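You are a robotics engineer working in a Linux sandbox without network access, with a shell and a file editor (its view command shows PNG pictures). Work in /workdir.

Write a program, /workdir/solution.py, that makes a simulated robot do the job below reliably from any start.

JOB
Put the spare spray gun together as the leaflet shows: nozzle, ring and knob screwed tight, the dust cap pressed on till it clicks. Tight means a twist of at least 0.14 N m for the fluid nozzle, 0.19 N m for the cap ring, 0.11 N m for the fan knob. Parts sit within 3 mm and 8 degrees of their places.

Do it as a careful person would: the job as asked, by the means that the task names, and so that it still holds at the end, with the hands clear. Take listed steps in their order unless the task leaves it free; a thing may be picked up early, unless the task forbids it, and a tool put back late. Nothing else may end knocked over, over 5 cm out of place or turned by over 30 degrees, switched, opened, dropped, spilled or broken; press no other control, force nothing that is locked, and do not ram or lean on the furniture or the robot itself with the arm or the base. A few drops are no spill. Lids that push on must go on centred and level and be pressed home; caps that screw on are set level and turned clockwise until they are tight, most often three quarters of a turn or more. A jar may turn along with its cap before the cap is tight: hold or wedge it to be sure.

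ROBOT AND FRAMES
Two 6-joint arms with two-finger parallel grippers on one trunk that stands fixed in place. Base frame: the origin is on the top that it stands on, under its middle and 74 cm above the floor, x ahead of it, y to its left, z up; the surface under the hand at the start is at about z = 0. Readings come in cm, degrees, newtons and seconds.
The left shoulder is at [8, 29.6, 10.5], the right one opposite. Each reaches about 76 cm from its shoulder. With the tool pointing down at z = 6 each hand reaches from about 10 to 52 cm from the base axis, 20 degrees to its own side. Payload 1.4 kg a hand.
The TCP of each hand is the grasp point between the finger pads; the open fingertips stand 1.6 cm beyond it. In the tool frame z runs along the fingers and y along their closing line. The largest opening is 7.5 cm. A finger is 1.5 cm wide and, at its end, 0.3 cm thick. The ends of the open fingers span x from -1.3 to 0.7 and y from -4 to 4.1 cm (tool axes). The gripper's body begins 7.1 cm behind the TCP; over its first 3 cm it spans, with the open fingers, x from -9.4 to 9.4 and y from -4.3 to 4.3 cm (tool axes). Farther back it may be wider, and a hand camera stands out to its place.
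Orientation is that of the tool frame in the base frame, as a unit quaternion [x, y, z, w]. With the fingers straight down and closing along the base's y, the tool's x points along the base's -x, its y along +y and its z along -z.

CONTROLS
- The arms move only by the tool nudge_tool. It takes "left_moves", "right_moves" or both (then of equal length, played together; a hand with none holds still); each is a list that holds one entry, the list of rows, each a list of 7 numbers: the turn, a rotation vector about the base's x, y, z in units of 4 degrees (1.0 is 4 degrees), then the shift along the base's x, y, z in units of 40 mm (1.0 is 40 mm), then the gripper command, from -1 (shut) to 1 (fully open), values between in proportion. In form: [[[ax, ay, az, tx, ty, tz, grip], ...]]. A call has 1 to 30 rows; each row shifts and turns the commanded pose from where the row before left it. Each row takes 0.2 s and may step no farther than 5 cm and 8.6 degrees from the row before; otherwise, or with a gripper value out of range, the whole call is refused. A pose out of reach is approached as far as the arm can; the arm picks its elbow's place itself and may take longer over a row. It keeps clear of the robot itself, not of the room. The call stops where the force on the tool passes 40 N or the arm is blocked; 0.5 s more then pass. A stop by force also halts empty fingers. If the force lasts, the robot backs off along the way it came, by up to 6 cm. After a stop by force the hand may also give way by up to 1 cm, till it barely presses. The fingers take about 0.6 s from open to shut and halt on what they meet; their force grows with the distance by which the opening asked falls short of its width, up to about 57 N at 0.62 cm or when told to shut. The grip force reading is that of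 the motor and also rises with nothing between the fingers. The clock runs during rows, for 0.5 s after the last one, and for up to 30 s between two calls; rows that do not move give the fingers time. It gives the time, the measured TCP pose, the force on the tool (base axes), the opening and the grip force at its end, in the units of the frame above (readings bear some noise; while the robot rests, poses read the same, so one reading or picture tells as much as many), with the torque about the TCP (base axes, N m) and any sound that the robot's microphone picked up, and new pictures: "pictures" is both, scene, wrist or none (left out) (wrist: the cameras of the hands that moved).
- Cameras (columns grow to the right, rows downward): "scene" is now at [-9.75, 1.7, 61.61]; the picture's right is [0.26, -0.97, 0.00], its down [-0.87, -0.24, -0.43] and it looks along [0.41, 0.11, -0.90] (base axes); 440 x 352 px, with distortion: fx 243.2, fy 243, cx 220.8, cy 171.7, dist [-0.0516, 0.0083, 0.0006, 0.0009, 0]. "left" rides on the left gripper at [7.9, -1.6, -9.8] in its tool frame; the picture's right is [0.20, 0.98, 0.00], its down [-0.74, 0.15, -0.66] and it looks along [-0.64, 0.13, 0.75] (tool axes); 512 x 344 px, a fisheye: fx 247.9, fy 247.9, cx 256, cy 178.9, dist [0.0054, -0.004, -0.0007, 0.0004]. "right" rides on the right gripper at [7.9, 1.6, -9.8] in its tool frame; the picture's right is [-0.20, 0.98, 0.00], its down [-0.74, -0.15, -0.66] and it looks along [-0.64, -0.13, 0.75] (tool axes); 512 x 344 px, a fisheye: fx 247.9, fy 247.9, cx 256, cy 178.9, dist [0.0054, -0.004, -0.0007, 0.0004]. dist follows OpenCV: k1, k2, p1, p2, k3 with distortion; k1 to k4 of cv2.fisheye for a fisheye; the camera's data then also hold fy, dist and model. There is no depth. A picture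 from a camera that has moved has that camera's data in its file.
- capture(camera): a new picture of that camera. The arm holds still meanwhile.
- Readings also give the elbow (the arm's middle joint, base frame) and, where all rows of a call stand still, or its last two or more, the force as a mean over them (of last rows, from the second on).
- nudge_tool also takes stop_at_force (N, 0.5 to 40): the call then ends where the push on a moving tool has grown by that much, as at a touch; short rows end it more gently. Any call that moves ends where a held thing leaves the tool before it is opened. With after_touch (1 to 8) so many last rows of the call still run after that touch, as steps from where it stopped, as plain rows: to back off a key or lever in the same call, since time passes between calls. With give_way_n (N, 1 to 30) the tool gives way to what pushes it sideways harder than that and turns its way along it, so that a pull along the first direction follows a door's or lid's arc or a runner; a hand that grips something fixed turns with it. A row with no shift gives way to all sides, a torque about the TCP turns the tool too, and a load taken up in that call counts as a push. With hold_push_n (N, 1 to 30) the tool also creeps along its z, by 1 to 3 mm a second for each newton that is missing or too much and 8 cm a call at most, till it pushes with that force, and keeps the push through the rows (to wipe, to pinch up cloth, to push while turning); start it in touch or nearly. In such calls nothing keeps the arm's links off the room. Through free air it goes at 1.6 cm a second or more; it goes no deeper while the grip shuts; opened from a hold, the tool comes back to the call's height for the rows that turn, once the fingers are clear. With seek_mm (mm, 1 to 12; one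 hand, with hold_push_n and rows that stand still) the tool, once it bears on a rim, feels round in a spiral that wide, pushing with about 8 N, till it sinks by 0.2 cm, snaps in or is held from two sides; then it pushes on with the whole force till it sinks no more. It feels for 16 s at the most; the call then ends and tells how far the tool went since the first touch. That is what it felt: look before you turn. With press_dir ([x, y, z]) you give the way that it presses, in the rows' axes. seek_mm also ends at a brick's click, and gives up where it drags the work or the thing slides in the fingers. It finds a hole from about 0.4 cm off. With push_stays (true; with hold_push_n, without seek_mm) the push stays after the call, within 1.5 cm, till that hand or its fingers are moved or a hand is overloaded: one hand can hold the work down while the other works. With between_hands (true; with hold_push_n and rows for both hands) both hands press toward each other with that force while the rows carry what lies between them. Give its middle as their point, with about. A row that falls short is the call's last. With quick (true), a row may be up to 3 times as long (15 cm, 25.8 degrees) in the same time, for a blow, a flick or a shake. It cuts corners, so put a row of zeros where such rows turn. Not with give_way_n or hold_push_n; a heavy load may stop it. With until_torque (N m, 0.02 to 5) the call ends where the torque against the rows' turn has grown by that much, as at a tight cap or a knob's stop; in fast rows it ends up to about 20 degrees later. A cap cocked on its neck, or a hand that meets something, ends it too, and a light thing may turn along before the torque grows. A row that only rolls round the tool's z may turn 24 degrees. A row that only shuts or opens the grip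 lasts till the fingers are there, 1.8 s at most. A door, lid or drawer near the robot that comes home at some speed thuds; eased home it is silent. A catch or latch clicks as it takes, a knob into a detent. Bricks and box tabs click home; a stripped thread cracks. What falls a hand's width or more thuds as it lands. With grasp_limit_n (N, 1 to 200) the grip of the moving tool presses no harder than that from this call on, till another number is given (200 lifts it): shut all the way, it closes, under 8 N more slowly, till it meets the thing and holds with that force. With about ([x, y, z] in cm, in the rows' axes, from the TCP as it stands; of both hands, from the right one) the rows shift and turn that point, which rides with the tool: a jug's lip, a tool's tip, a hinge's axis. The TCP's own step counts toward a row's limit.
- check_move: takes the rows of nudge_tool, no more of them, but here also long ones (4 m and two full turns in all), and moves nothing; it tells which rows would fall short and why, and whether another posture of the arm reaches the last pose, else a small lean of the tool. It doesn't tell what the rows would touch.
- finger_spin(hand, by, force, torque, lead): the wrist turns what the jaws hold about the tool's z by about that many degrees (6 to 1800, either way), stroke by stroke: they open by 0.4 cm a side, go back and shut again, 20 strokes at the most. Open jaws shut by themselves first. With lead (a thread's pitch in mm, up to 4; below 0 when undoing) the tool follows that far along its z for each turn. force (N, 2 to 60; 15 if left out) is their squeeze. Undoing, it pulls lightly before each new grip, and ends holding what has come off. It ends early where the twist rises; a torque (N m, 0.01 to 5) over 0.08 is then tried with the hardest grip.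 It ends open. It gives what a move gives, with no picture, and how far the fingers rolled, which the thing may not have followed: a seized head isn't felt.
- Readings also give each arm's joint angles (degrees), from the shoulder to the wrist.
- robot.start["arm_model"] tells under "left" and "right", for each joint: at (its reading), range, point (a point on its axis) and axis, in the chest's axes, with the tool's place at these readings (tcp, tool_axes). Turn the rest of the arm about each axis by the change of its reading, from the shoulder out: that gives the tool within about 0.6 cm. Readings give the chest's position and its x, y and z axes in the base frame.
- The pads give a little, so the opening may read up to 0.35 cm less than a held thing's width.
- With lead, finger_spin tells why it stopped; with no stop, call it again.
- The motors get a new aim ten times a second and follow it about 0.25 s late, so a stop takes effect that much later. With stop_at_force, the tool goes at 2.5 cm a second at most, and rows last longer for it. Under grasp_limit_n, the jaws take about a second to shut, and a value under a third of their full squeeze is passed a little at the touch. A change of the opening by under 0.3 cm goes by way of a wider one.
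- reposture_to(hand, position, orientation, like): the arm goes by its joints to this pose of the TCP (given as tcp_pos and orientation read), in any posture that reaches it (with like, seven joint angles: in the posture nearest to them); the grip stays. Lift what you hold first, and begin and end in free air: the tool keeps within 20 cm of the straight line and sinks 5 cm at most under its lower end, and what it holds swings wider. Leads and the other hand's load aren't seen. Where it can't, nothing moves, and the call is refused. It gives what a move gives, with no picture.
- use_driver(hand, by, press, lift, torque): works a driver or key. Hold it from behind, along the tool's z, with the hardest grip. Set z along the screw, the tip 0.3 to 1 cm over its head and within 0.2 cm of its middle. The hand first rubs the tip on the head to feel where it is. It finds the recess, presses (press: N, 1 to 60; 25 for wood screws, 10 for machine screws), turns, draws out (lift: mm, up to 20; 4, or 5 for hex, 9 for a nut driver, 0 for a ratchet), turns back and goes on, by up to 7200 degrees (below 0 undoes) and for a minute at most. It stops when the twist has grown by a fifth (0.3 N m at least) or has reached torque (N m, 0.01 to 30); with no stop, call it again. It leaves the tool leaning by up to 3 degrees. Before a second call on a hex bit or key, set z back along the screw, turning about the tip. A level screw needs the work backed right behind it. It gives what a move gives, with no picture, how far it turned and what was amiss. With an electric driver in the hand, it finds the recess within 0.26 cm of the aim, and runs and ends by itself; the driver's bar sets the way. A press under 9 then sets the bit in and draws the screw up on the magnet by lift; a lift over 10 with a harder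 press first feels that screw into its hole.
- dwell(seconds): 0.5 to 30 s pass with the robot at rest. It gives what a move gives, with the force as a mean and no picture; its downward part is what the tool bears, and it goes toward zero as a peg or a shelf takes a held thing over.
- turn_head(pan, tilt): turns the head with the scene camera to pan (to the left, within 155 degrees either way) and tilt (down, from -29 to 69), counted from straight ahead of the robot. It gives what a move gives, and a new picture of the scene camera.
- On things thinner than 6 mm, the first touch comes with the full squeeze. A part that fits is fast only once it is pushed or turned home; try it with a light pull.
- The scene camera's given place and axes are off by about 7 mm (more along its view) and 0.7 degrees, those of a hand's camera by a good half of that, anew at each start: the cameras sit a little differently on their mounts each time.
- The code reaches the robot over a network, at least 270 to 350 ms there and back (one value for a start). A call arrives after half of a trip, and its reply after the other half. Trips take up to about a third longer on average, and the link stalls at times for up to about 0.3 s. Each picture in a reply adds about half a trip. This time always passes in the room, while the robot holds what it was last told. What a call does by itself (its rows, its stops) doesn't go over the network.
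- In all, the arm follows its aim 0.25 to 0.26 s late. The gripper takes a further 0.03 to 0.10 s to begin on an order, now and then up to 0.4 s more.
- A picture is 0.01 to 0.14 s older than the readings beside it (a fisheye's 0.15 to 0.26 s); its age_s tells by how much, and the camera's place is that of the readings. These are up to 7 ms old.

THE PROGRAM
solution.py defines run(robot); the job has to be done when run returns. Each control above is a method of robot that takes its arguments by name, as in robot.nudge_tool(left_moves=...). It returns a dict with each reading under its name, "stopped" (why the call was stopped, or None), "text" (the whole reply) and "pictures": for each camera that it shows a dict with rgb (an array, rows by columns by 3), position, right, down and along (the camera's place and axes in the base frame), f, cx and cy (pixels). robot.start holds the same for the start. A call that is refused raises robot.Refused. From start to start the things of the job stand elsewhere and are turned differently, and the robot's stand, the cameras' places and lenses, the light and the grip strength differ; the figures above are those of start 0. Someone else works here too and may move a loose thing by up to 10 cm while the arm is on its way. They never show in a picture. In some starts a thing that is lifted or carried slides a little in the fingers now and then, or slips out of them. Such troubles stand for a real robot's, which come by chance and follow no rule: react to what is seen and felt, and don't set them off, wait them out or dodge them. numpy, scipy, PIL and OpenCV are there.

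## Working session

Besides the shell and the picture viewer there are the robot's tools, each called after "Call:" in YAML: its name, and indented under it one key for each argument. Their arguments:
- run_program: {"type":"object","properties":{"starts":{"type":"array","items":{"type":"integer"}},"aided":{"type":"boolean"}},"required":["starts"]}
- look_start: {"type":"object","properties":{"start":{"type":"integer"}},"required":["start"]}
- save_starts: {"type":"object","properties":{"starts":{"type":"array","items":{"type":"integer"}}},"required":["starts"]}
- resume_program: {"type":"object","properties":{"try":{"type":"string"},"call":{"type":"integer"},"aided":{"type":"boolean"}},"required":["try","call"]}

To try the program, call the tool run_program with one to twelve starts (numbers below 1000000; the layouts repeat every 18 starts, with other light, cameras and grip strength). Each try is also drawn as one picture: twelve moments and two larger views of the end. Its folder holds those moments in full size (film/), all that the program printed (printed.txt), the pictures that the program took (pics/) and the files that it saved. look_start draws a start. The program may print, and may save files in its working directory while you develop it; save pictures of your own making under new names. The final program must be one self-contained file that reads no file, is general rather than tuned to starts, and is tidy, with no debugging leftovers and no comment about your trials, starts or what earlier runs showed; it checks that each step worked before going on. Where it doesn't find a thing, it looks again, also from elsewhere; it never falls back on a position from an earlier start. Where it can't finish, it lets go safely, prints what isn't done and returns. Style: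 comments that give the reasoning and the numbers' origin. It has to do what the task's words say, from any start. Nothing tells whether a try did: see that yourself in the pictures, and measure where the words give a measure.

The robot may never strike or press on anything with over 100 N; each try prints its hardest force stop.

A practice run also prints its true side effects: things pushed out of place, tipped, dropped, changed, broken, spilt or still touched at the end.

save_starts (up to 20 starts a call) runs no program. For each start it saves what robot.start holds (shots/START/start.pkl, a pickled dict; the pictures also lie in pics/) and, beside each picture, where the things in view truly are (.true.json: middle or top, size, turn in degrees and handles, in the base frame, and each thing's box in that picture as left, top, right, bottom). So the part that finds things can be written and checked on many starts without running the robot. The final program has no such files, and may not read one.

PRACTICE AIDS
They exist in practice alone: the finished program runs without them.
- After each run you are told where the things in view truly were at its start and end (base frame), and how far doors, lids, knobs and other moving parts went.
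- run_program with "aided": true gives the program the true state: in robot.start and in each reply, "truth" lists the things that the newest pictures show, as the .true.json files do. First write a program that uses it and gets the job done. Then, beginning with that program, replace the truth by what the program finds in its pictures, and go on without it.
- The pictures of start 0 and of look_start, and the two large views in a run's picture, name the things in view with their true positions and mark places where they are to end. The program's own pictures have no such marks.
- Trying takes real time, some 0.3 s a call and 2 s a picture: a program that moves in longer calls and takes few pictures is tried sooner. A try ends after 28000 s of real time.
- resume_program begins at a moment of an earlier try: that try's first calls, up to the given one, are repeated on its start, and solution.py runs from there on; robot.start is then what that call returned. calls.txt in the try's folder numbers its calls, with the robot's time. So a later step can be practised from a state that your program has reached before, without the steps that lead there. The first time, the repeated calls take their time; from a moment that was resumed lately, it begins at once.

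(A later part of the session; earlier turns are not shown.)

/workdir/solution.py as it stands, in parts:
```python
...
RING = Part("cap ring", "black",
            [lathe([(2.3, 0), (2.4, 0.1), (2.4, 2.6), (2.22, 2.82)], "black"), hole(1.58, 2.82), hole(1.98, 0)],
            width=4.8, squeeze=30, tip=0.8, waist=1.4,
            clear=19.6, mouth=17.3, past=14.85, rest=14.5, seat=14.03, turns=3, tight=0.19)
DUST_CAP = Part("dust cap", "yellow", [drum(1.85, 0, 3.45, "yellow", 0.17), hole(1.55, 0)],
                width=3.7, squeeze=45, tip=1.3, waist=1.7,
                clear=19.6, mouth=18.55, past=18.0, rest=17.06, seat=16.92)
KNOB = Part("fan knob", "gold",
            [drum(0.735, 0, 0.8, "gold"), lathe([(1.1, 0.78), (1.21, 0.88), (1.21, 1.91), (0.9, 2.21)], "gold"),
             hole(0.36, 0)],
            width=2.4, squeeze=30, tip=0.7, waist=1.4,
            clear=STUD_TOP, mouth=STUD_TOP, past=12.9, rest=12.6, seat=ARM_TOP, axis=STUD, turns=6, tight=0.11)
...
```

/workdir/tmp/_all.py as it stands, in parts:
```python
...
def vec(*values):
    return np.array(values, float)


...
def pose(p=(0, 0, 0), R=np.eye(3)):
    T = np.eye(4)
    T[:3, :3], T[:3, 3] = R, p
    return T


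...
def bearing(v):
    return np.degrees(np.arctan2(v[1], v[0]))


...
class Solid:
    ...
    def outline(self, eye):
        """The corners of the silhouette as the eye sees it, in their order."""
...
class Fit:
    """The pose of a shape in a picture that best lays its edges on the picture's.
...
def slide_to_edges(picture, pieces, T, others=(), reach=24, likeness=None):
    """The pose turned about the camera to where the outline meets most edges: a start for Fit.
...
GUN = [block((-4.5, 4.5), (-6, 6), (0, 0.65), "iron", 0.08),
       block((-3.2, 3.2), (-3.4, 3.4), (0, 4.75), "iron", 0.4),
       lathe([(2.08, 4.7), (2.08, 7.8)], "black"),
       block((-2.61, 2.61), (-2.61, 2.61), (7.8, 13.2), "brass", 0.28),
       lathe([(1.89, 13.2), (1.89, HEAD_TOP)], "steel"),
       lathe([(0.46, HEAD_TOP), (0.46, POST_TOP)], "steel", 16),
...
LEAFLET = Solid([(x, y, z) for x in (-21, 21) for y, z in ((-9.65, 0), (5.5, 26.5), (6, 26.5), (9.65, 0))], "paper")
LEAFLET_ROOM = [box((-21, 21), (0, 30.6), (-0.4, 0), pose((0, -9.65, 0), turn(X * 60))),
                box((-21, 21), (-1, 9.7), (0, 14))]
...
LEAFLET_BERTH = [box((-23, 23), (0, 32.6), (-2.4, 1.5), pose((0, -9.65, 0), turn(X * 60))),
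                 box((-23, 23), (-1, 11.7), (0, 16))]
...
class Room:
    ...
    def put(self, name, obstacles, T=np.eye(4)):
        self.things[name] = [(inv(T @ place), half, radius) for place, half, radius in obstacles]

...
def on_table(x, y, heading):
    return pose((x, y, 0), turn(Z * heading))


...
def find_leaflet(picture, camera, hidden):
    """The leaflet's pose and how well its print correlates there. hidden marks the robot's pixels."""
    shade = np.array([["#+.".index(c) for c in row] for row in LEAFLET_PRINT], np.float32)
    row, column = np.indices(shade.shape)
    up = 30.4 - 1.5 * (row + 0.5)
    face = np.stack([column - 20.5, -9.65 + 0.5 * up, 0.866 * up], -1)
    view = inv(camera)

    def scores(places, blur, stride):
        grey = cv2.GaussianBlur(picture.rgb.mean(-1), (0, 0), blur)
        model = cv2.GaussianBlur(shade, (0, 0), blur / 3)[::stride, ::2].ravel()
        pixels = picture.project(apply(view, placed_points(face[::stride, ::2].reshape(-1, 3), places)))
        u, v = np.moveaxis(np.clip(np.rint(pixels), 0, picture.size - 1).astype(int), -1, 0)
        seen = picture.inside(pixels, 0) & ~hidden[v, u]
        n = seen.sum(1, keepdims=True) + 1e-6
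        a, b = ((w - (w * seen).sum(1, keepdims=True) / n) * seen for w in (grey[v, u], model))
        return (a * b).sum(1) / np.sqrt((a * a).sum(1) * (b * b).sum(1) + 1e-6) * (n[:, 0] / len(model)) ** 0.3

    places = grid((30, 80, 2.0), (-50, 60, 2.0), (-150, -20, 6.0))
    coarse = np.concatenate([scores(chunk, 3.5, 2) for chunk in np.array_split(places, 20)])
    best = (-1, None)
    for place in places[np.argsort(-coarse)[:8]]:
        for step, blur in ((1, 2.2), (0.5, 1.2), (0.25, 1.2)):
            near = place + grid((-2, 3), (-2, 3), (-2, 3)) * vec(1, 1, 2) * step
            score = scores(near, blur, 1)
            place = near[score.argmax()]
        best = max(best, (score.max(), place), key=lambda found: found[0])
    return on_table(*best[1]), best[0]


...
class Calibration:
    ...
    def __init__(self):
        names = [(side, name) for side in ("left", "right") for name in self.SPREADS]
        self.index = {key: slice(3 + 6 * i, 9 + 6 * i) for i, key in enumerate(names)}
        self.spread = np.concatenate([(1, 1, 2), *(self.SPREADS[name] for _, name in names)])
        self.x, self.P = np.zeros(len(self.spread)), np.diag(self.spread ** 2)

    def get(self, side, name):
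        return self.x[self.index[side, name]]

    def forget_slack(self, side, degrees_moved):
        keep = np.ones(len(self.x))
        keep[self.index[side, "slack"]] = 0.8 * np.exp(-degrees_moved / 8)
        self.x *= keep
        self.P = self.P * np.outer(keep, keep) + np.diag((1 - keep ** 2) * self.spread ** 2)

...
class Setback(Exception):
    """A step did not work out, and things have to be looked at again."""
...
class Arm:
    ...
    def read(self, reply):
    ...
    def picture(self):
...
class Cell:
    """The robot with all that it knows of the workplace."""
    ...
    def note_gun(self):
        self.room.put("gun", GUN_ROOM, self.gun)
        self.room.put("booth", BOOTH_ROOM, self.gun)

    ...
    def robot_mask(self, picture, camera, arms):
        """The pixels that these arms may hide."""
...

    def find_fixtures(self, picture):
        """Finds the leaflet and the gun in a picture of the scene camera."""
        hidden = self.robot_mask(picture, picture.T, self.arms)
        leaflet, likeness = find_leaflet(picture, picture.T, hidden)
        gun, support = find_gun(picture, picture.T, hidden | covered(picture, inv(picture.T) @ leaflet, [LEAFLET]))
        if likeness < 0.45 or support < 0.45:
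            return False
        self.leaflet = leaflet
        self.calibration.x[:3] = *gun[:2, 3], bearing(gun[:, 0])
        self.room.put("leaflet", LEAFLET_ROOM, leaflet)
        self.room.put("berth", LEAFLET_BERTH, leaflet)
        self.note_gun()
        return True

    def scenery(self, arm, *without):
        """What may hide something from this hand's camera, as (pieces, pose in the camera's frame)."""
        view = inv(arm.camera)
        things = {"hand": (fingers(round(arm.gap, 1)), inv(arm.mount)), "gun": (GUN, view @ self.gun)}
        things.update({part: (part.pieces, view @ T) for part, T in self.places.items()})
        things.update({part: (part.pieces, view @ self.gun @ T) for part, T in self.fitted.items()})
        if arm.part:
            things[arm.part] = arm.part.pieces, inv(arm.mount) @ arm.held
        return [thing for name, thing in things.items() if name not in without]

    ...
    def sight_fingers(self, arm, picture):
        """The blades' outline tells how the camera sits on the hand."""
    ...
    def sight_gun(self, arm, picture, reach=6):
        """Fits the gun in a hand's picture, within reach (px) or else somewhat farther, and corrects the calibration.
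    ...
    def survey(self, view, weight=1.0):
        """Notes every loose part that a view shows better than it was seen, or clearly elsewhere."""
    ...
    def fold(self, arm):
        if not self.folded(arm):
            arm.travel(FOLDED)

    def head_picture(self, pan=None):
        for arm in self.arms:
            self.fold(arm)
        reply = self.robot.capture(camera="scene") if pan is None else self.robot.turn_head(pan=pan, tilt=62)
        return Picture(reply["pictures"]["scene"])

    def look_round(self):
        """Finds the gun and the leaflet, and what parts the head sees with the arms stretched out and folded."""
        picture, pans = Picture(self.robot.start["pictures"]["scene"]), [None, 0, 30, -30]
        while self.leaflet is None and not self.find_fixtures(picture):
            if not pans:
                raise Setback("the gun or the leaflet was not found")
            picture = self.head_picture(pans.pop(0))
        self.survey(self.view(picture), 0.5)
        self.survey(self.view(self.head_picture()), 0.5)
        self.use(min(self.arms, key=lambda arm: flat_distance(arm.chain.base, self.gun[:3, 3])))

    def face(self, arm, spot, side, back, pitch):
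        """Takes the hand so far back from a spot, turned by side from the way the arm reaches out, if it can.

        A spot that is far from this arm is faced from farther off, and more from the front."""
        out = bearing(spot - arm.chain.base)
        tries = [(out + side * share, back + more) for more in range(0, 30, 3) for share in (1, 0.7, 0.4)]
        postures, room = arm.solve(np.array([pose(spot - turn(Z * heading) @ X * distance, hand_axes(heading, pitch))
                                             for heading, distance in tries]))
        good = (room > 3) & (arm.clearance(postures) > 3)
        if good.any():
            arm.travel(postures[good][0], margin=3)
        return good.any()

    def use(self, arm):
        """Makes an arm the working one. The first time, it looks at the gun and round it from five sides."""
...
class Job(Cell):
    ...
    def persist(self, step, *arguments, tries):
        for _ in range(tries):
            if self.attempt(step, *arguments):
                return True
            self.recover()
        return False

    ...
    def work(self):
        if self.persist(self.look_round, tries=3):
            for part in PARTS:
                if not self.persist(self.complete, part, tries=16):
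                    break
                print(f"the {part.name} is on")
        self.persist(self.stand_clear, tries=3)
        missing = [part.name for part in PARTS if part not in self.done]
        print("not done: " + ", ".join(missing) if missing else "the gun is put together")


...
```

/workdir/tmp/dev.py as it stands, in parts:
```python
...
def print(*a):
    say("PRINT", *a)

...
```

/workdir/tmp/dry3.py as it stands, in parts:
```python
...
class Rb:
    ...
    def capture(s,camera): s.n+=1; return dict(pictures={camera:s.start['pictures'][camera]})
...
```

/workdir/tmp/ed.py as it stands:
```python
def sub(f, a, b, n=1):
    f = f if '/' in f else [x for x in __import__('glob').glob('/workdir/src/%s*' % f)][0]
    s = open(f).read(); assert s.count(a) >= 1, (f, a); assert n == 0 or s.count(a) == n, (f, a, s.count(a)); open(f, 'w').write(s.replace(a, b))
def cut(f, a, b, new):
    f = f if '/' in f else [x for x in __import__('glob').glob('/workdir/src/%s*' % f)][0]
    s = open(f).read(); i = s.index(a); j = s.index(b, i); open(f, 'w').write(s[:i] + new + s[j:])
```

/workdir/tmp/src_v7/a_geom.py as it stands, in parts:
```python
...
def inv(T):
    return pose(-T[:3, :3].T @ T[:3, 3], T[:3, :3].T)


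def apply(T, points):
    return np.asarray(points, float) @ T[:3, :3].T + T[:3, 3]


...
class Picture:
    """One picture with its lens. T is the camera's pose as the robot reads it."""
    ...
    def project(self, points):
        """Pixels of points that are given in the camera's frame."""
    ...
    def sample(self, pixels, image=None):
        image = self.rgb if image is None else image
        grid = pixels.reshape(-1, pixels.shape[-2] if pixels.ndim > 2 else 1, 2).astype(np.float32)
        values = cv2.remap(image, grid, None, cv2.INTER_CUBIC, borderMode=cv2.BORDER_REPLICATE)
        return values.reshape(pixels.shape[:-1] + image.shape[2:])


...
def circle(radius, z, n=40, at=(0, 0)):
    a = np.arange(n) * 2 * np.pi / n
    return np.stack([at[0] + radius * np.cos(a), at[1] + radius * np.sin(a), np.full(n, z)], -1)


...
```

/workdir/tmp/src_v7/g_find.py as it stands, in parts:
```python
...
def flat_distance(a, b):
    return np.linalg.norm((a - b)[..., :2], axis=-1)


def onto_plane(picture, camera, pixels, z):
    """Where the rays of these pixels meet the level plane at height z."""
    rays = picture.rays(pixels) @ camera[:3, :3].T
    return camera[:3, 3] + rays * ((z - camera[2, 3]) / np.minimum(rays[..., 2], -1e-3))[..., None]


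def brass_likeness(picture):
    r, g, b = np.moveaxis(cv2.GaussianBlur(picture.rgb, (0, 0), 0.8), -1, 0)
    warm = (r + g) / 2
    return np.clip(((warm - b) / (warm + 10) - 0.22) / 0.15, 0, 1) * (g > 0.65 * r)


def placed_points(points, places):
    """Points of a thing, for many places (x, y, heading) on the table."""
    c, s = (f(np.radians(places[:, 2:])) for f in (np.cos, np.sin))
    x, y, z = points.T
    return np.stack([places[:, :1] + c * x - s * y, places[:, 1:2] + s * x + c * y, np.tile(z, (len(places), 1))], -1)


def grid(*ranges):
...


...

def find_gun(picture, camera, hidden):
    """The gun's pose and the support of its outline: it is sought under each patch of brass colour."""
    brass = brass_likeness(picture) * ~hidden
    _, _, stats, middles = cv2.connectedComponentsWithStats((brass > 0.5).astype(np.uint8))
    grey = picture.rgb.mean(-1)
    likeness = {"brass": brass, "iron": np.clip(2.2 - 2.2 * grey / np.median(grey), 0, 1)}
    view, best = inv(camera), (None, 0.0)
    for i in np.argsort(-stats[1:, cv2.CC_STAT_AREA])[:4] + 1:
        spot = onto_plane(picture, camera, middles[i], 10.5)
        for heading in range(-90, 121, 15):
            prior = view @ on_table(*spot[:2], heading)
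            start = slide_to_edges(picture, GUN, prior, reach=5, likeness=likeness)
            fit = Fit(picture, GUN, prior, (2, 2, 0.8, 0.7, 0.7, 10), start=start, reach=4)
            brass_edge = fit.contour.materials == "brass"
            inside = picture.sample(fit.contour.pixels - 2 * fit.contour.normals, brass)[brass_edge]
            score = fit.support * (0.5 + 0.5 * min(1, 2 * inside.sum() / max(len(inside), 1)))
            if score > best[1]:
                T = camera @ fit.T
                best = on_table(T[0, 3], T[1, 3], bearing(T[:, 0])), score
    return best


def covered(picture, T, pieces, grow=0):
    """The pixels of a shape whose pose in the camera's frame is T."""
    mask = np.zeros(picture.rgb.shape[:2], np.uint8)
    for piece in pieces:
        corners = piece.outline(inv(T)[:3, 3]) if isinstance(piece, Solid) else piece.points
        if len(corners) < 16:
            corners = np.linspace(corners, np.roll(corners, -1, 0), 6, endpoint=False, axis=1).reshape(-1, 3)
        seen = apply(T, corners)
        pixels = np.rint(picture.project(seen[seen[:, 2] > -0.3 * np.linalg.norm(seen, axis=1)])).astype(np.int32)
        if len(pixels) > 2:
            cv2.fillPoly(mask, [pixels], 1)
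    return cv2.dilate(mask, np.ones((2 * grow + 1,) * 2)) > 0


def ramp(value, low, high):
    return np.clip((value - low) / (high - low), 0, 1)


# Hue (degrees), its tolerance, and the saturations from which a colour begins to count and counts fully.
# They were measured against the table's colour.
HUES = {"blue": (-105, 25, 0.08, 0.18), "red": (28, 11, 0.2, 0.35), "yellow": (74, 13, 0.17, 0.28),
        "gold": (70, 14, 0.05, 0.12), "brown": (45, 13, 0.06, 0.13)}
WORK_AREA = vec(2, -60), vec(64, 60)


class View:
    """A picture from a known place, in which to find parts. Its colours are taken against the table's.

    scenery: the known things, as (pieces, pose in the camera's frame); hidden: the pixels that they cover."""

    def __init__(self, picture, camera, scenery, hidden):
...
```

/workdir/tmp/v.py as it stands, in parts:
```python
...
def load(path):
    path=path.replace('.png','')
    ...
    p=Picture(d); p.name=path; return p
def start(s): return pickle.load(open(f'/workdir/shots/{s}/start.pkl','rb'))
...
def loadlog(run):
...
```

View /workdir/tmp/a.png

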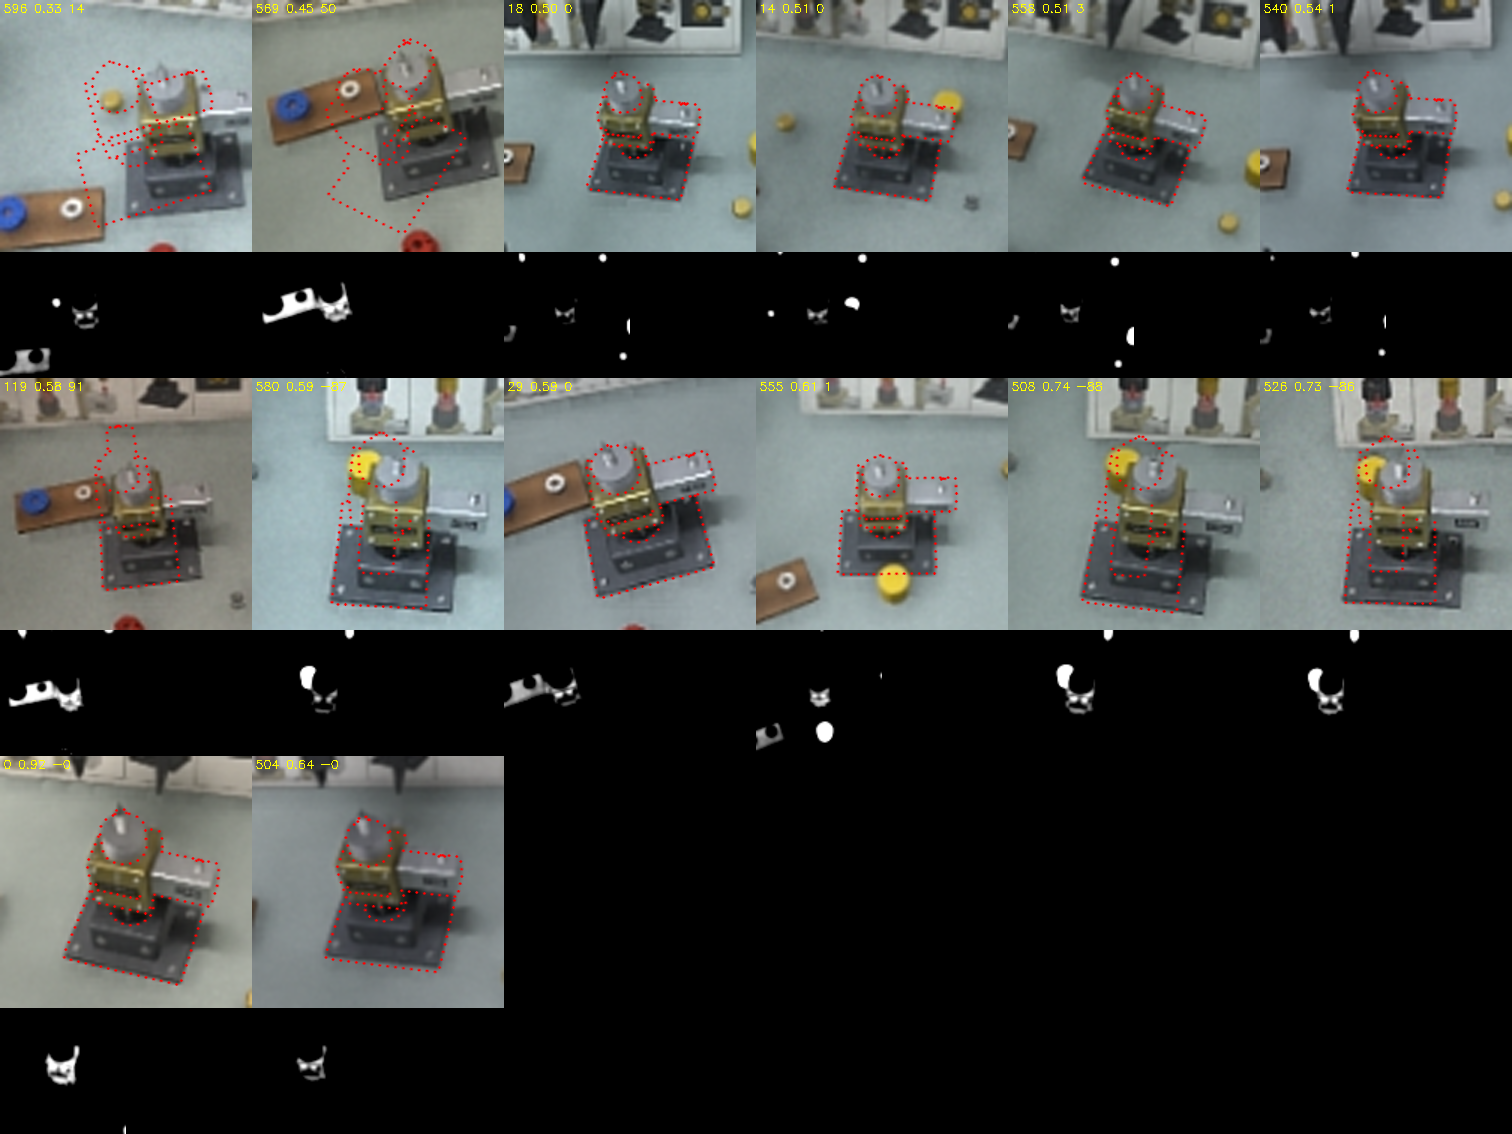

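```bash
cd /workdir/tmp; cat > l4.py <<'EOF'
from v import *
res=pickle.load(open('l2a.pkl','rb'))
print([(r[0],round(r[2],2),round(float(np.linalg.norm((np.array(r[1])-r[6])[:2])),1)) for r in res if r[2]<0.72 and r[6]])
S=[]
for r in res:
    n=r[0]
    if n in (596,569,119,580,508,526): continue
    p=Picture(start(n)['pictures']['scene']); T=inv(p.T)@on_table(*r[3])
    soft=cv2.GaussianBlur(p.rgb,(0,0),0.8); c=soft/np.median(soft,(0,1))
    R,G,B=np.moveaxis(c,-1,0); warm=(R+G)/2; w=(warm-B)/(warm+0.1); lev=c.mean(-1)
    f=lambda pts,img:p.sample(p.project(apply(T,pts)),img)
    body=circle(1.5,9,12); plate=circle(4,0,16)
    S.append([*np.percentile(f(body,w),(20,50,80)),np.median(f(body,G/R)),*np.percentile(f(plate,lev),(20,50,80)),np.percentile(w,90),np.median(f(circle(9,0,16),lev))])
print(np.percentile(S,(0,5,50,95,100),axis=0))
EOF
python l4.py; grep -n "def sample" -A14 ../src/a_geom.py; grep -n "def circle" -A6 ../src/a_geom.py; grep -n "brass_likeness\|onto_plane" ../src/*.py
```

```text
[(0, np.float64(0.56), 0.7), (5, np.float64(0.69), 1.1), (14, np.float64(0.71), 0.9), (16, np.float64(0.65), 1.9), (18, np.float64(0.69), 0.7), (32, np.float64(0.64), 1.3), (113, np.float64(0.7), 1.5), (500, np.float64(0.71), 2.2), (502, np.float64(0.64), 1.3), (504, np.float64(0.38), 49.9), (513, np.float64(0.71), 1.3), (518, np.float64(0.7), 0.2), (520, np.float64(0.69), 0.7), (522, np.float64(0.62), 2.0), (537, np.float64(0.71), 3.3), (538, np.float64(0.69), 1.7), (540, np.float64(0.68), 0.7), (556, np.float64(0.66), 1.6), (558, np.float64(0.67), 3.0), (574, np.float64(0.65), 1.7), (576, np.float64(0.7), 0.9), (581, np.float64(0.69), 1.5), (590, np.float64(0.7), 0.6), (594, np.float64(0.68), 1.7), (599, np.float64(0.66), 2.1)]
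[[-0.    0.24  0.29  0.86  0.26  0.36  0.43  0.01  0.88]
 [ 0.1   0.25  0.3   0.9   0.31  0.42  0.47  0.01  0.96]
 [ 0.22  0.28  0.32  0.92  0.38  0.49  0.56  0.01  1.04]
 [ 0.28  0.36  0.38  0.93  0.49  0.57  0.62  0.02  1.12]
 [ 0.34  0.37  0.39  0.94  0.56  0.58  0.64  0.03  1.21]]
134:    def sample(self, pixels, image=None):
135-        image = self.rgb if image is None else image
136-        grid = pixels.reshape(-1, pixels.shape[-2] if pixels.ndim > 2 else 1, 2).astype(np.float32)
137-        values = cv2.remap(image, grid, None, cv2.INTER_CUBIC, borderMode=cv2.BORDER_REPLICATE)
138-        return values.reshape(pixels.shape[:-1] + image.shape[2:])
139-
140-
141-# ---------------------------------------------------------------- shapes
142-
143-class Solid:
144-    """A convex piece of one material. Its outline is traced unless it only hides things."""
145-
146-    def __init__(self, points, material, traced=True):
147-        hull = ConvexHull(points)
148-        self.points = np.asarray(points, float)[hull.vertices]
191:def circle(radius, z, n=40, at=(0, 0)):
192-    a = np.arange(n) * 2 * np.pi / n
193-    return np.stack([at[0] + radius * np.cos(a), at[1] + radius * np.sin(a), np.full(n, z)], -1)
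194-
195-
196-def lathe(profile, material, n=40, at=(0, 0), traced=True):
197-    """A turned piece from its (radius, height) corners."""
../src/g_find.py:13:def onto_plane(picture, camera, pixels, z):
../src/g_find.py:19:def brass_likeness(picture):
../src/g_find.py:68:    brass = brass_likeness(picture) * ~hidden
../src/g_find.py:74:        spot = onto_plane(picture, camera, middles[i], 10.5)
../src/i_cell.py:167:                start = slide_to_edges(picture, gun, start, others, reach, {"brass": brass_likeness(picture)})
```

```bash
cd /workdir/tmp; cat > e1.py <<'EOF'
import sys; sys.path.insert(0,'/workdir/tmp')
from ed import *
cut('g_', 'def onto_plane(', 'def placed_points(', '''def ramp(value, low, high):
    return np.clip((value - low) / (high - low), 0, 1)


def gun_colours(picture):
    """How well each pixel suits the gun's brass body and its iron foot.

    Against the picture's median, brass has 24 to 37 % less blue than red and green; iron is 0.4 to 0.6 as bright."""
    soft = cv2.GaussianBlur(picture.rgb, (0, 0), 0.8) + 1
    r, g, b = np.moveaxis(soft / np.median(soft, (0, 1)), -1, 0)
    warm = (r + g) / 2
    return {"brass": ramp((warm - b) / (warm + 0.1), 0.08, 0.22) * ramp(g / r, 0.72, 0.82),
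            "iron": ramp(warm, 0.85, 0.6)}


''')
sub('g_', '''def ramp(value, low, high):
    return np.clip((value - low) / (high - low), 0, 1)


# Hue''', '# Hue')
cut('g_', 'def find_gun(', 'def covered(', '''def find_gun(picture, camera, hidden):
    """The gun's pose and the support of its outline. It is sought wherever something of brass stands on a dark foot."""
    view, likeness = inv(camera), {name: image * ~hidden for name, image in gun_colours(picture).items()}
    spots = grid((10, 60, 1.0), (-50, 51, 1.0), (0, 1))

    def share(material, points):
        return picture.sample(picture.project(apply(view, spots[:, None] + points)), likeness[material]).mean(1)

    response = share("brass", circle(1.5, 9, 12)) * share("iron", circle(4, 0, 16))
    best, enough = (0.0, None), 0.4 * response.max()
    for _ in range(4):
        spot = spots[response.argmax()]
        for heading in range(-180, 180, 15) if response.max() > enough else ():
            prior = view @ on_table(*spot[:2], heading)
            start = slide_to_edges(picture, GUN, prior, reach=7, likeness=likeness)
            fit = Fit(picture, GUN, prior, (2, 2, 0.8, 0.7, 0.7, 10), start=start, reach=4)
            T = camera @ fit.T
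            best = max(best, (fit.support, on_table(*T[:2, 3], bearing(T[:, 0]))), key=lambda found: found[0])
        response[flat_distance(spots, spot) < 3] = 0
    return best[::-1]


''')
sub('i_', '''                start = slide_to_edges(picture, gun, start, others, reach, {"brass": brass_likeness(picture)})''',
'''                start = slide_to_edges(picture, gun, start, others, reach, {"brass": gun_colours(picture)["brass"]})''')
EOF
python e1.py; sed -n '/^def find_gun/,/^def covered/p' ../src/g_find.py | head -5;  time OMP_NUM_THREADS=1 python l2.py l2b.pkl
```

```text
def find_gun(picture, camera, hidden):
    """The gun's pose and the support of its outline. It is sought wherever something of brass stands on a dark foot."""
    view, likeness = inv(camera), {name: image * ~hidden for name, image in gun_colours(picture).items()}
    spots = grid((10, 60, 1.0), (-50, 51, 1.0), (0, 1))

0 [31.1  19.05 -0.26] dev [1.46 1.22 0.86] score [0.89 0.91 0.91 0.91 0.92 0.92 0.94 0.95] leaf 0.38 [10.9 48.7 30. ] []
1 [30.72  8.62  0.33] dev [1.62 1.55 0.41] score [0.94 0.94 0.95 0.95 0.96 0.96 0.96 0.97] leaf 0.76 [2.25 1.35 1.5 ] [505, 595]
2 [31.28  4.27 -0.12] dev [1.76 1.65 1.32] score [0.93 0.93 0.93 0.94 0.95 0.95 0.95 0.96] leaf 0.77 [1.8  1.65 1.5 ] [2, 542]
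3 [ 29.94 -14.87  45.39] dev [1.46 1.42 0.57] score [0.9  0.9  0.91 0.92 0.93 0.95 0.95 0.95] leaf 0.82 [2.6 1.2 1. ] []
4 [30.59  4.22 -0.17] dev [0.57 0.63 1.15] score [0.89 0.91 0.91 0.91 0.92 0.92 0.93 0.93] leaf 0.82 [2.  0.8 2.5] []
5 [30.59 19.44 -0.43] dev [1.32 1.34 1.87] score [0.87 0.89 0.9  0.92 0.92 0.94 0.94 0.95 0.95] leaf 0.66 [1.7 1.3 2.5] []
6 [30.95 19.64 -0.1 ] dev [1.39 0.78 1.  ] score [0.94 0.94 0.94 0.95 0.95 0.95 0.97] leaf 0.77 [2.25 1.05 1.5 ] []
7 [25.51  3.99 -0.24] dev [0.77 1.32 0.63] score [0.9  0.91 0.91 0.92 0.93 0.93 0.94] leaf 0.81 [0.9 1.3 1.5] []
8 [25.49  3.82 -0.26] dev [0.97 0.65 1.26] score [0.88 0.9  0.92 0.93 0.93 0.94 0.94] leaf 0.86 [1.05 1.15 1.5 ] []
9 [25.73  4.52 -0.06] dev [0.69 1.21 0.91] score [0.9  0.91 0.92 0.93 0.93 0.93 0.95] leaf 0.71 [1.3  1.05 3.  ] []
10 [ 28.99 -14.62  45.13] dev [1.73 0.68 0.38] score [0.87 0.91 0.91 0.91 0.95 0.95 0.95] leaf 0.84 [1.9 0.9 1.5] [532]
11 [26.08  4.32 -0.11] dev [0.97 0.72 0.99] score [0.9  0.91 0.91 0.93 0.93 0.93 0.94 0.94 0.96] leaf 0.79 [1.25 1.1  1.5 ] []
12 [30.77 14.76  0.33] dev [1.34 1.21 0.77] score [0.91 0.93 0.94 0.95 0.95 0.95 0.96] leaf 0.81 [1.95 1.35 1.5 ] []
13 [30.43  9.01  0.06] dev [1.52 1.31 0.67] score [0.92 0.92 0.93 0.94 0.95 0.95 0.95] leaf 0.75 [2.15 0.9  2.  ] [535]
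14 [25.51 14.51  0.38] dev [1.45 1.52 0.93] score [0.92 0.92 0.92 0.94 0.95 0.95 0.95 0.96] leaf 0.64 [1.75 1.8  4.5 ] [572]
15 [25.99  4.3  -0.07] dev [1.55 0.85 0.86] score [0.86 0.88 0.88 0.88 0.89 0.89 0.91 0.92] leaf 0.71 [3.15 0.9  2.5 ] [519]
16 [30.45 18.96 -0.13] dev [1.53 1.7  0.72] score [0.91 0.92 0.93 0.94 0.94 0.94 0.95 0.96] leaf 0.64 [1.65 1.6  3.5 ] [538, 556]
17 [ 37.17 -21.34  45.66] dev [1.62 1.06 1.86] score [0.91 0.91 0.91 0.92 0.93 0.93 0.93 0.93] leaf 0.86 [2.45 1.3  1.5 ] [575]
cpu 1.9593539186518827
real	3m15.695s
user	6m8.234s
sys	0m7.967s
```

```bash
cd /workdir/tmp; cat > e1.py <<'EOF'
import sys; sys.path.insert(0,'/workdir/tmp')
from ed import *
sub('g_', '''    """The gun's pose and the support of its outline. It is sought wherever something of brass stands on a dark foot."""''',
'''    """The support of the gun's outline, and its pose. It is sought wherever brass stands on a dark foot."""''')
sub('g_', "    return best[::-1]\n", "    return best\n")
sub('g_', '''    """The leaflet's pose and how well its print correlates there. hidden marks the robot's pixels."""''',
'''    """How well the leaflet's print correlates at its best, and its pose there. hidden marks the robot's pixels."""''')
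sub('g_', "    return on_table(*best[1]), best[0]\n", "    return best[0], on_table(*best[1])\n")
cut('i_', '    def find_fixtures(', '    def scenery(', '''    def find_fixtures(self, picture):
        """Finds the leaflet and the gun in a picture of the scene camera; the calibration begins anew from them.

        Right fits score over 0.55 and 0.85, wrong ones up to 0.4 and 0.75."""
        hidden = self.robot_mask(picture, picture.T, self.arms)
        likeness, leaflet = find_leaflet(picture, picture.T, hidden)
        support, gun = find_gun(picture, picture.T, hidden | covered(picture, inv(picture.T) @ leaflet, [LEAFLET]))
        if likeness < 0.5 or support < 0.78:
            raise Setback(f"the {'leaflet' if likeness < 0.5 else 'gun'} was not found")
        self.leaflet = leaflet
        self.calibration.begin(gun)
        self.room.put("leaflet", LEAFLET_ROOM, leaflet)
        self.room.put("berth", LEAFLET_BERTH, leaflet)
        self.note_gun()

''')
cut('i_', '    def look_round(', '    def face(', '''    def look_round(self, pan=None):
        """Finds the gun, the leaflet and what parts the head sees, and has the nearer hand's camera bear that out.

        Without a pan the first picture serves, so that the arms know what to keep clear of when they fold."""
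        picture = Picture(self.robot.start["pictures"]["scene"]) if pan is None else self.head_picture(pan)
        self.find_fixtures(picture)
        self.survey(self.view(picture), 0.5)
        if pan is None:
            self.survey(self.view(self.head_picture()), 0.5)
        self.use(min(self.arms, key=lambda arm: flat_distance(arm.chain.base, self.gun[:3, 3])))

''')
sub('k_', "        if self.persist(self.look_round, tries=3):\n", "        if any(self.persist(self.look_round, pan, tries=1) for pan in (None, 0, 20, -20, 10, -10)):\n")
sub('h_', '''        self.x, self.P = np.zeros(len(self.spread)), np.diag(self.spread ** 2)

''', '''        self.begin(np.eye(4))

    def begin(self, gun):
        """Forgets all but this rough pose of the gun."""
        self.x, self.P = np.zeros(len(self.spread)), np.diag(self.spread ** 2)
        self.x[:3] = *gun[:2, 3], bearing(gun[:, 0])

''')
EOF
python e1.py; cat > l5.py <<'EOF'
# replay of the first hand views with the start guess perturbed
from v import *
from multiprocessing import Pool
def one(run):
    cv2.setNumThreads(1)
    L=loadlog(run); out=[]
    class R: start=L['start']
    rng=np.random.default_rng(hash(run)%1000)
    c0=Cell(R); 
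    try: c0.find_fixtures(Picture(R.start['pictures']['scene']))
    except Setback: return run,None
    for trial in range(4):
        c=Cell(R); c.leaflet=c0.leaflet
        d=vec(*(circle(1.5,0,60)[rng.integers(60)][:2]),rng.uniform(-2,2))*(trial>0)
        c.calibration.begin(on_table(*(c0.calibration.x[:3]+d))); c.note_gun()
        for side in ('left','right')[:2]:
            pass
        seen={'left':0,'right':0}; n={'left':0,'right':0}; s=''
        for name,kw,r in L['calls']:
            if name=='nudge_tool':
                for a in c.arms: a.read(r); a.link=a.q.copy()
            elif name=='capture' and kw['camera']!='scene' and n[kw['camera']]<5:
                k=kw['camera']; arm=c.arms[k=='right']; n[k]+=1; p=Picture(r['pictures'][k])
                c.calibration.forget_slack(k,50)
                f=c.sight_fingers(arm,p) if seen[k]<3 else True
                ok=c.sight_gun(arm,p,(36,16,10)[min(seen[k],2)]); seen[k]+=ok; s+=(k[0] if ok else '_')+('' if f else '!')
        out.append((s,c.calibration.x[:3].round(1).tolist()))
    return run,out
if __name__=='__main__':
    runs=[os.path.basename(d) for d in sorted(glob.glob('/workdir/runs/02[39]_*'))]
    for r in Pool(2).imap(one,runs): print(*r,flush=True)
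EOF
time OMP_NUM_THREADS=1 python l5.py
```

```text
023_start10 [('rrrrr', [29.3, -13.9, 45.7]), ('rrrrr', [29.5, -14.2, 45.0]), ('rrrrr', [29.3, -14.1, 45.3]), ('rrrrr', [29.5, -14.1, 45.2])]
023_start11 [('lllllrrrrr', [25.6, 4.2, 0.3]), ('lllllrrrrr', [25.5, 4.2, 0.3]), ('lllllrrrrr', [25.5, 4.3, 0.3]), ('lllllrrrrr', [25.5, 4.2, 0.2])]
023_start14 [('lllllrrrrr', [25.9, 13.9, -0.5]), ('lllllrrrrr', [26.0, 13.7, -0.6]), ('lllllrrrrr', [26.0, 13.9, -0.5]), ('lllllrrrrr', [25.9, 13.8, -0.6])]
023_start17 [('rrrrr', [36.7, -21.5, 45.1]), ('rrrrr', [36.8, -21.3, 45.3]), ('rrrrr', [36.7, -21.9, 44.5]), ('rrrrr', [36.6, -21.5, 45.1])]
023_start19 [('lllllrrrrr', [30.2, 9.2, -0.4]), ('lllllrrrrr', [30.3, 9.3, -0.3]), ('lllllrrrrr', [30.2, 9.1, -0.5]), ('lllllrrrrr', [30.2, 9.3, -0.3])]
023_start20 [('lllllrrrrr', [31.6, 3.6, -1.4]), ('lllllrrrrr', [31.7, 3.5, -1.5]), ('lllllrrrrr', [31.5, 3.6, -1.4]), ('lllllrrrrr', [31.5, 3.5, -1.5])]
023_start24 [('lllllrrrrr', [31.4, 18.4, -1.5]), ('lllllrrrrr', [31.5, 18.4, -1.4]), ('lllllrrrrr', [31.5, 18.4, -1.6]), ('lllllrrrrr', [31.5, 18.3, -1.7])]
023_start3 [('rrrrr', [30.3, -14.3, 45.2]), ('rrrrr', [30.2, -14.0, 45.7]), ('rrrrr', [30.1, -14.4, 45.3]), ('rrrrr', [30.6, -14.7, 44.4])]
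023_start30 [('lllllrrrrr', [29.4, 14.1, -0.7]), ('lllllrrrrr', [29.4, 14.2, -0.7]), ('lllllrrrrr', [29.3, 14.2, -0.6]), ('lllllrrrrr', [29.4, 14.2, -0.7])]
023_start34 [('lllllrrrrr', [31.4, 19.0, -0.1]), ('lllllrrrrr', [31.4, 19.1, -0.1]), ('lllllrrrrr', [31.4, 19.2, 0.1]), ('lllllrrrrr', [31.3, 19.1, -0.1])]
023_start5 [('lllllrrrrr', [29.9, 19.1, -0.1]), ('lllllrrrrr', [30.1, 19.0, -0.2]), ('lllllrrrrr', [30.0, 19.3, 0.1]), ('lllllrrrrr', [29.9, 19.0, -0.2])]
023_start7 [('lllllrrrrr', [26.7, 4.0, -0.5]), ('lllllrrrrr', [26.7, 4.2, -0.3]), ('lllllrrrrr', [26.8, 4.0, -0.6]), ('lllllrrrrr', [26.6, 4.1, -0.4])]
029_start104 [('lllllrrrrr', [26.0, 13.7, -0.4]), ('lllllrrrrr', [26.0, 13.8, -0.3]), ('lllllrrrrr', [25.9, 13.7, -0.4]), ('lllllrrrrr', [25.9, 13.7, -0.5])]
029_start108 [('lllllrrrrr', [31.6, 19.3, 0.1]), ('lllllrrrrr', [31.6, 19.4, 0.2]), ('lllllrrrrr', [31.5, 19.4, 0.3]), ('lllllrrrrr', [31.5, 19.3, 0.1])]
029_start110 [('lllllrrrrr', [31.5, 3.5, -1.3]), ('lllllrrrrr', [31.6, 3.5, -1.3]), ('lllllrrrrr', [31.6, 3.4, -1.3]), ('lllllrrrrr', [31.6, 3.5, -1.3])]
029_start13 [('lllllrrrrr', [31.0, 8.9, 0.0]), ('lllllrrrrr', [31.1, 8.9, 0.0]), ('lllllrrrrr', [31.0, 8.8, -0.0]), ('lllllrrrrr', [31.1, 8.9, -0.0])]
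029_start20 [('lllllrrrrr', [31.6, 3.6, -1.3]), ('lllllrrrrr', [31.5, 3.6, -1.3]), ('lllllrrrrr', [31.5, 3.6, -1.4]), ('lllllrrrrr', [31.6, 3.7, -1.1])]
029_start7 [('lllllrrrrr', [26.7, 4.0, -0.6]), ('lllllrrrrr', [26.6, 4.0, -0.6]), ('lllllrrrrr', [26.8, 4.0, -0.6]), ('lllllrrrrr', [26.7, 3.9, -0.7])]
real	1m6.337s
user	2m5.541s
sys	0m1.965s
```

View /workdir/runs/032_start113/film.png

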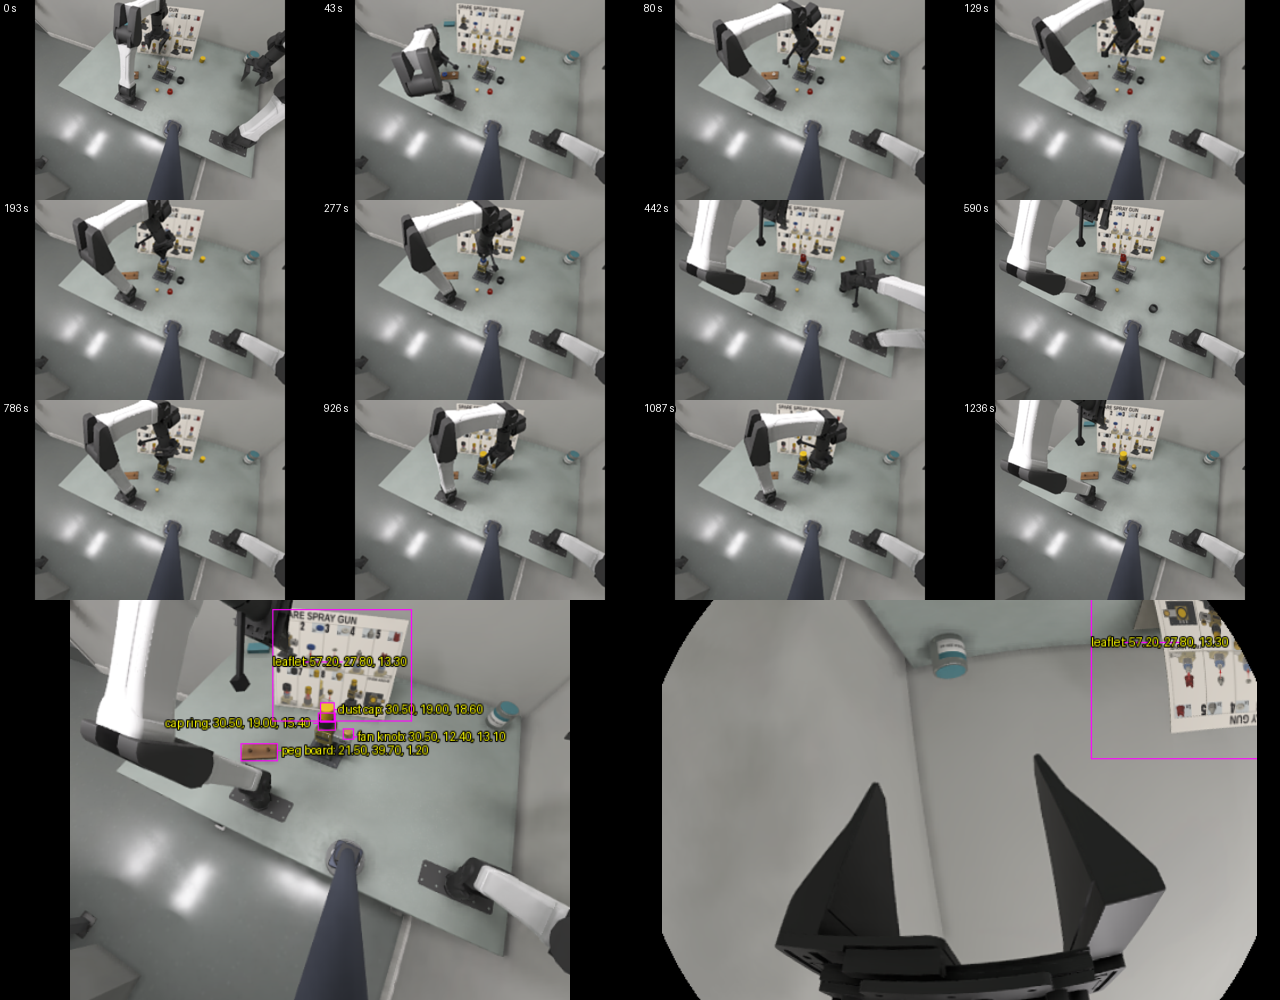

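```bash
cd /workdir/runs/032_start113; ls pics | grep png | tr '\n' ' '; echo; sed -n 165,260p calls.txt | awk '{printf "%s:%s:%s ", $1,$2,substr($4,1,1)}'; head -3 calls.txt
```

```text
000_left.png 000_right.png 000_scene.png 004_scene.png 006_left.png 009_left.png 012_left.png 014_left.png 017_left.png 020_left.png 022_left.png 024_left.png 031_left.png 034_left.png 036_left.png 042_left.png 053_left.png 056_left.png 058_left.png 060_left.png 065_left.png 068_left.png 070_left.png 076_left.png 085_left.png 088_left.png 091_left.png 093_left.png 101_left.png 104_left.png 106_left.png 109_left.png 116_left.png 119_left.png 121_left.png 177_left.png 179_left.png 182_left.png 184_left.png 191_left.png 194_left.png 196_left.png 199_left.png 206_left.png 210_right.png 212_right.png 214_right.png 216_right.png 219_right.png 221_right.png 223_right.png 225_right.png 233_right.png 263_right.png 265_right.png 268_right.png 272_left.png 274_left.png 276_left.png 286_left.png 288_left.png 291_scene.png 293_right.png 296_right.png 298_right.png 302_left.png 304_left.png 306_left.png 313_left.png 315_left.png 317_left.png 321_left.png 331_left.png 333_left.png 335_left.png 376_left.png 378_left.png 380_left.png 382_left.png 387_left.png 390_left.png 392_left.png 395_left.png 403_left.png 405_left.png 407_left.png 419_left.png 421_left.png 423_left.png 428_left.png 430_left.png 432_left.png 439_left.png 441_left.png 443_left.png 539_left.png 
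165:356.3:n 166:356.6:c 167:358.7:n 168:360.5:n 169:362.4:n 170:363.5:n 171:364.9:n 172:366.8:n 173:367.2:c 174:371.9:n 175:377.2:n 176:377.6:c 177:380.3:n 178:380.7:c 179:384.8:n 180:385.1:c 181:389.9:n 182:390.2:c 183:392.5:n 184:392.8:c 185:400.5:n 186:400.8:c 187:402.7:n 188:403.0:c 189:405.1:n 190:405.4:c 191:406.9:n 192:408.2:n 193:409.6:n 194:411.9:n 195:413.5:n 196:415.6:n 197:415.9:c 198:429.1:n 199:430.8:n 200:432.2:n 201:442.0:n 202:443.4:n 203:445.0:n 204:454.5:n 205:455.9:n 206:457.4:n 207:467.1:n 208:468.5:n 209:469.9:n 210:479.9:n 211:481.3:n 212:482.8:n 213:495.6:n 214:497.3:n 215:498.7:n 216:499.9:n 217:509.9:n 218:511.6:n 219:514.9:n 220:516.4:n 221:518.4:n 222:523.6:n 223:523.9:c 224:529.2:n 225:529.6:c 226:536.8:n 227:539.1:n 228:539.4:c 229:550.0:n 230:555.9:n 231:556.3:c 232:558.1:n 233:558.5:c 234:560.4:n 235:560.7:c 236:562.2:n 237:563.4:n 238:564.7:n 239:567.0:n 240:568.7:n 241:571.4:n 242:572.4:n 243:573.8:n 244:579.2:n 245:579.5:c 246:582.6:n 247:582.9:c 248:589.7:n 249:590.1:c 250:597.3:n 251:597.7:c 252:604.9:n 253:605.9:n 254:606.2:c 255:610.3:n 256:610.6:c 257:620.0:n 258:625.7:n 259:626.0:c 260:627.8:n 1 5.9 s nudge_tool
2 9.6 s nudge_tool
3 9.9 s capture
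```

```bash
cd /workdir; cat tmp/src_v7/[a-y]_*.py tmp/dev.py > solution.py; cat >> solution.py <<'EOF'

class Trial(Dev):
    def complete(self, part):
        if part not in (DUST_CAP, KNOB): super().complete(part)
    def screw(self, part):
        if part is not RING: super().screw(part)
EOF
```

```text
(no output)
```

Call:
run_program:
  starts: [113]
  aided: true

```text
start 113: the program ran to its end; ended at 490 s after 230 calls; force stops 0; side effects: none; picture: runs/039_start113/film.png
truly, at the start (base frame, cm): air baffle middle [20.1, 42.3, 2.2], turned -62.0 degrees; nozzle seal middle [23.0, 36.8, 2.0], turned -62.0 degrees; air cap middle [21.2, 9.9, 1.8], turned 95.0 degrees; fluid nozzle middle [34.0, 31.3, 1.1], turned 8.0 degrees; cap ring middle [31.7, 6.7, 1.4], turned -112.0 degrees; dust cap middle [55.2, -1.7, 1.7], turned -13.0 degrees; fan knob middle [18.7, 17.6, 1.1], turned 83.0 degrees; leaflet middle [57.2, 27.8, 13.3], turned -76.0 degrees; peg board middle [21.5, 39.7, 1.2], turned -62.0 degrees; sealed lacquer tin middle [70.5, -34.0, 3.9], turned -130.0 degrees
truly, at the end (base frame, cm): air cap middle [30.5, 19.0, 17.8], turned 92.0 degrees; fluid nozzle middle [30.5, 19.0, 17.5], turned -21.0 degrees; cap ring middle [30.5, 19.0, 15.9], turned -146.0 degrees; dust cap middle [55.2, -1.7, 1.7], turned -13.0 degrees; fan knob middle [18.7, 17.6, 1.1], turned 83.0 degrees; peg board middle [21.5, 39.7, 1.2], turned -62.0 degrees; leaflet middle [57.2, 27.8, 13.3], turned -76.0 degrees
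time 490.3 calls 230
```

```bash
cd /workdir; cat > solution.py <<'EOF'
def run(robot):
    s = robot.start
    print({k: v for k, v in s.items() if k.startswith("right") or k == "stopped"})
    print([l for l in s["text"].split("\n") if not l.startswith(("left_", "right_", "truth", "chest"))][:8])
    for cam in ("right", "scene"):
        t = robot.capture(camera=cam).get("truth") or []
        t = t["things"] if isinstance(t, dict) else t
        print(cam, [(x["name"], x["centre"], x["foot_top_z"], x["tilt"]) for x in t if x["name"] in ("cap ring",)])
EOF
```

```text
(no output)
```

Call:
resume_program:
  try: "032_start113"
  call: 198
  aided: true

```text
start 113: the program ran to its end; ended at 430 s after 2 calls; force stops 0; side effects: gun ring is still touched; picture: runs/040_start113/film.png
truly, at the start (base frame, cm): air baffle middle [20.1, 42.3, 2.2], turned -62.0 degrees; nozzle seal middle [23.0, 36.8, 2.0], turned -62.0 degrees; air cap middle [21.2, 9.9, 1.8], turned 95.0 degrees; fluid nozzle middle [34.0, 31.3, 1.1], turned 8.0 degrees; cap ring middle [31.7, 6.7, 1.4], turned -112.0 degrees; dust cap middle [55.2, -1.7, 1.7], turned -13.0 degrees; fan knob middle [18.7, 17.6, 1.1], turned 83.0 degrees; leaflet middle [57.2, 27.8, 13.3], turned -76.0 degrees; peg board middle [21.5, 39.7, 1.2], turned -62.0 degrees; sealed lacquer tin middle [70.5, -34.0, 3.9], turned -130.0 degrees
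truly, at the end (base frame, cm): air baffle middle [30.5, 18.9, 15.6], turned -165.0 degrees; nozzle seal middle [30.5, 19.0, 16.2], turned -148.0 degrees; air cap middle [30.5, 19.0, 17.8], turned 88.0 degrees; fluid nozzle middle [30.5, 19.0, 17.5], turned -22.0 degrees; cap ring middle [32.5, -7.9, 2.7], turned 176.0 degrees; dust cap middle [55.2, -1.7, 1.7], turned -13.0 degrees; fan knob middle [18.7, 17.6, 1.1], turned 83.0 degrees; peg board middle [21.5, 39.7, 1.2], turned -63.0 degrees; leaflet middle [57.2, 27.8, 13.3], turned -76.0 degrees
{'stopped': None, 'right_tcp_pos': [32.19, -7.92, 5.61], 'right_orientation': [-0.322, 0.881, 0.138, 0.317], 'right_ft_force': [2.2, 2.1, -0.5], 'right_moment': [-0.02, 0.03, 0.06], 'right_finger_gap': 4.55, 'right_finger_force': 30.3, 'right_joint angles': [38.5, -6.8, 0.0, 133.9, 12.5, 86.7, -0.3], 'right_elbow': [5.1, -30.7, 36.7], "right joints allow a turn about the tool's z of": [120.0, -120.0]}
['time_s: 429.1', "right joints allow a turn about the tool's z of: [120.0, -120.0]", 'head pan, tilt: [24.6, 66.1]']
right [('cap ring', [32.5, -7.9, 2.8], [1.3, 4.2], 1)]
scene [('cap ring', [32.5, -7.9, 2.7], [1.3, 4.2], 1)]
```

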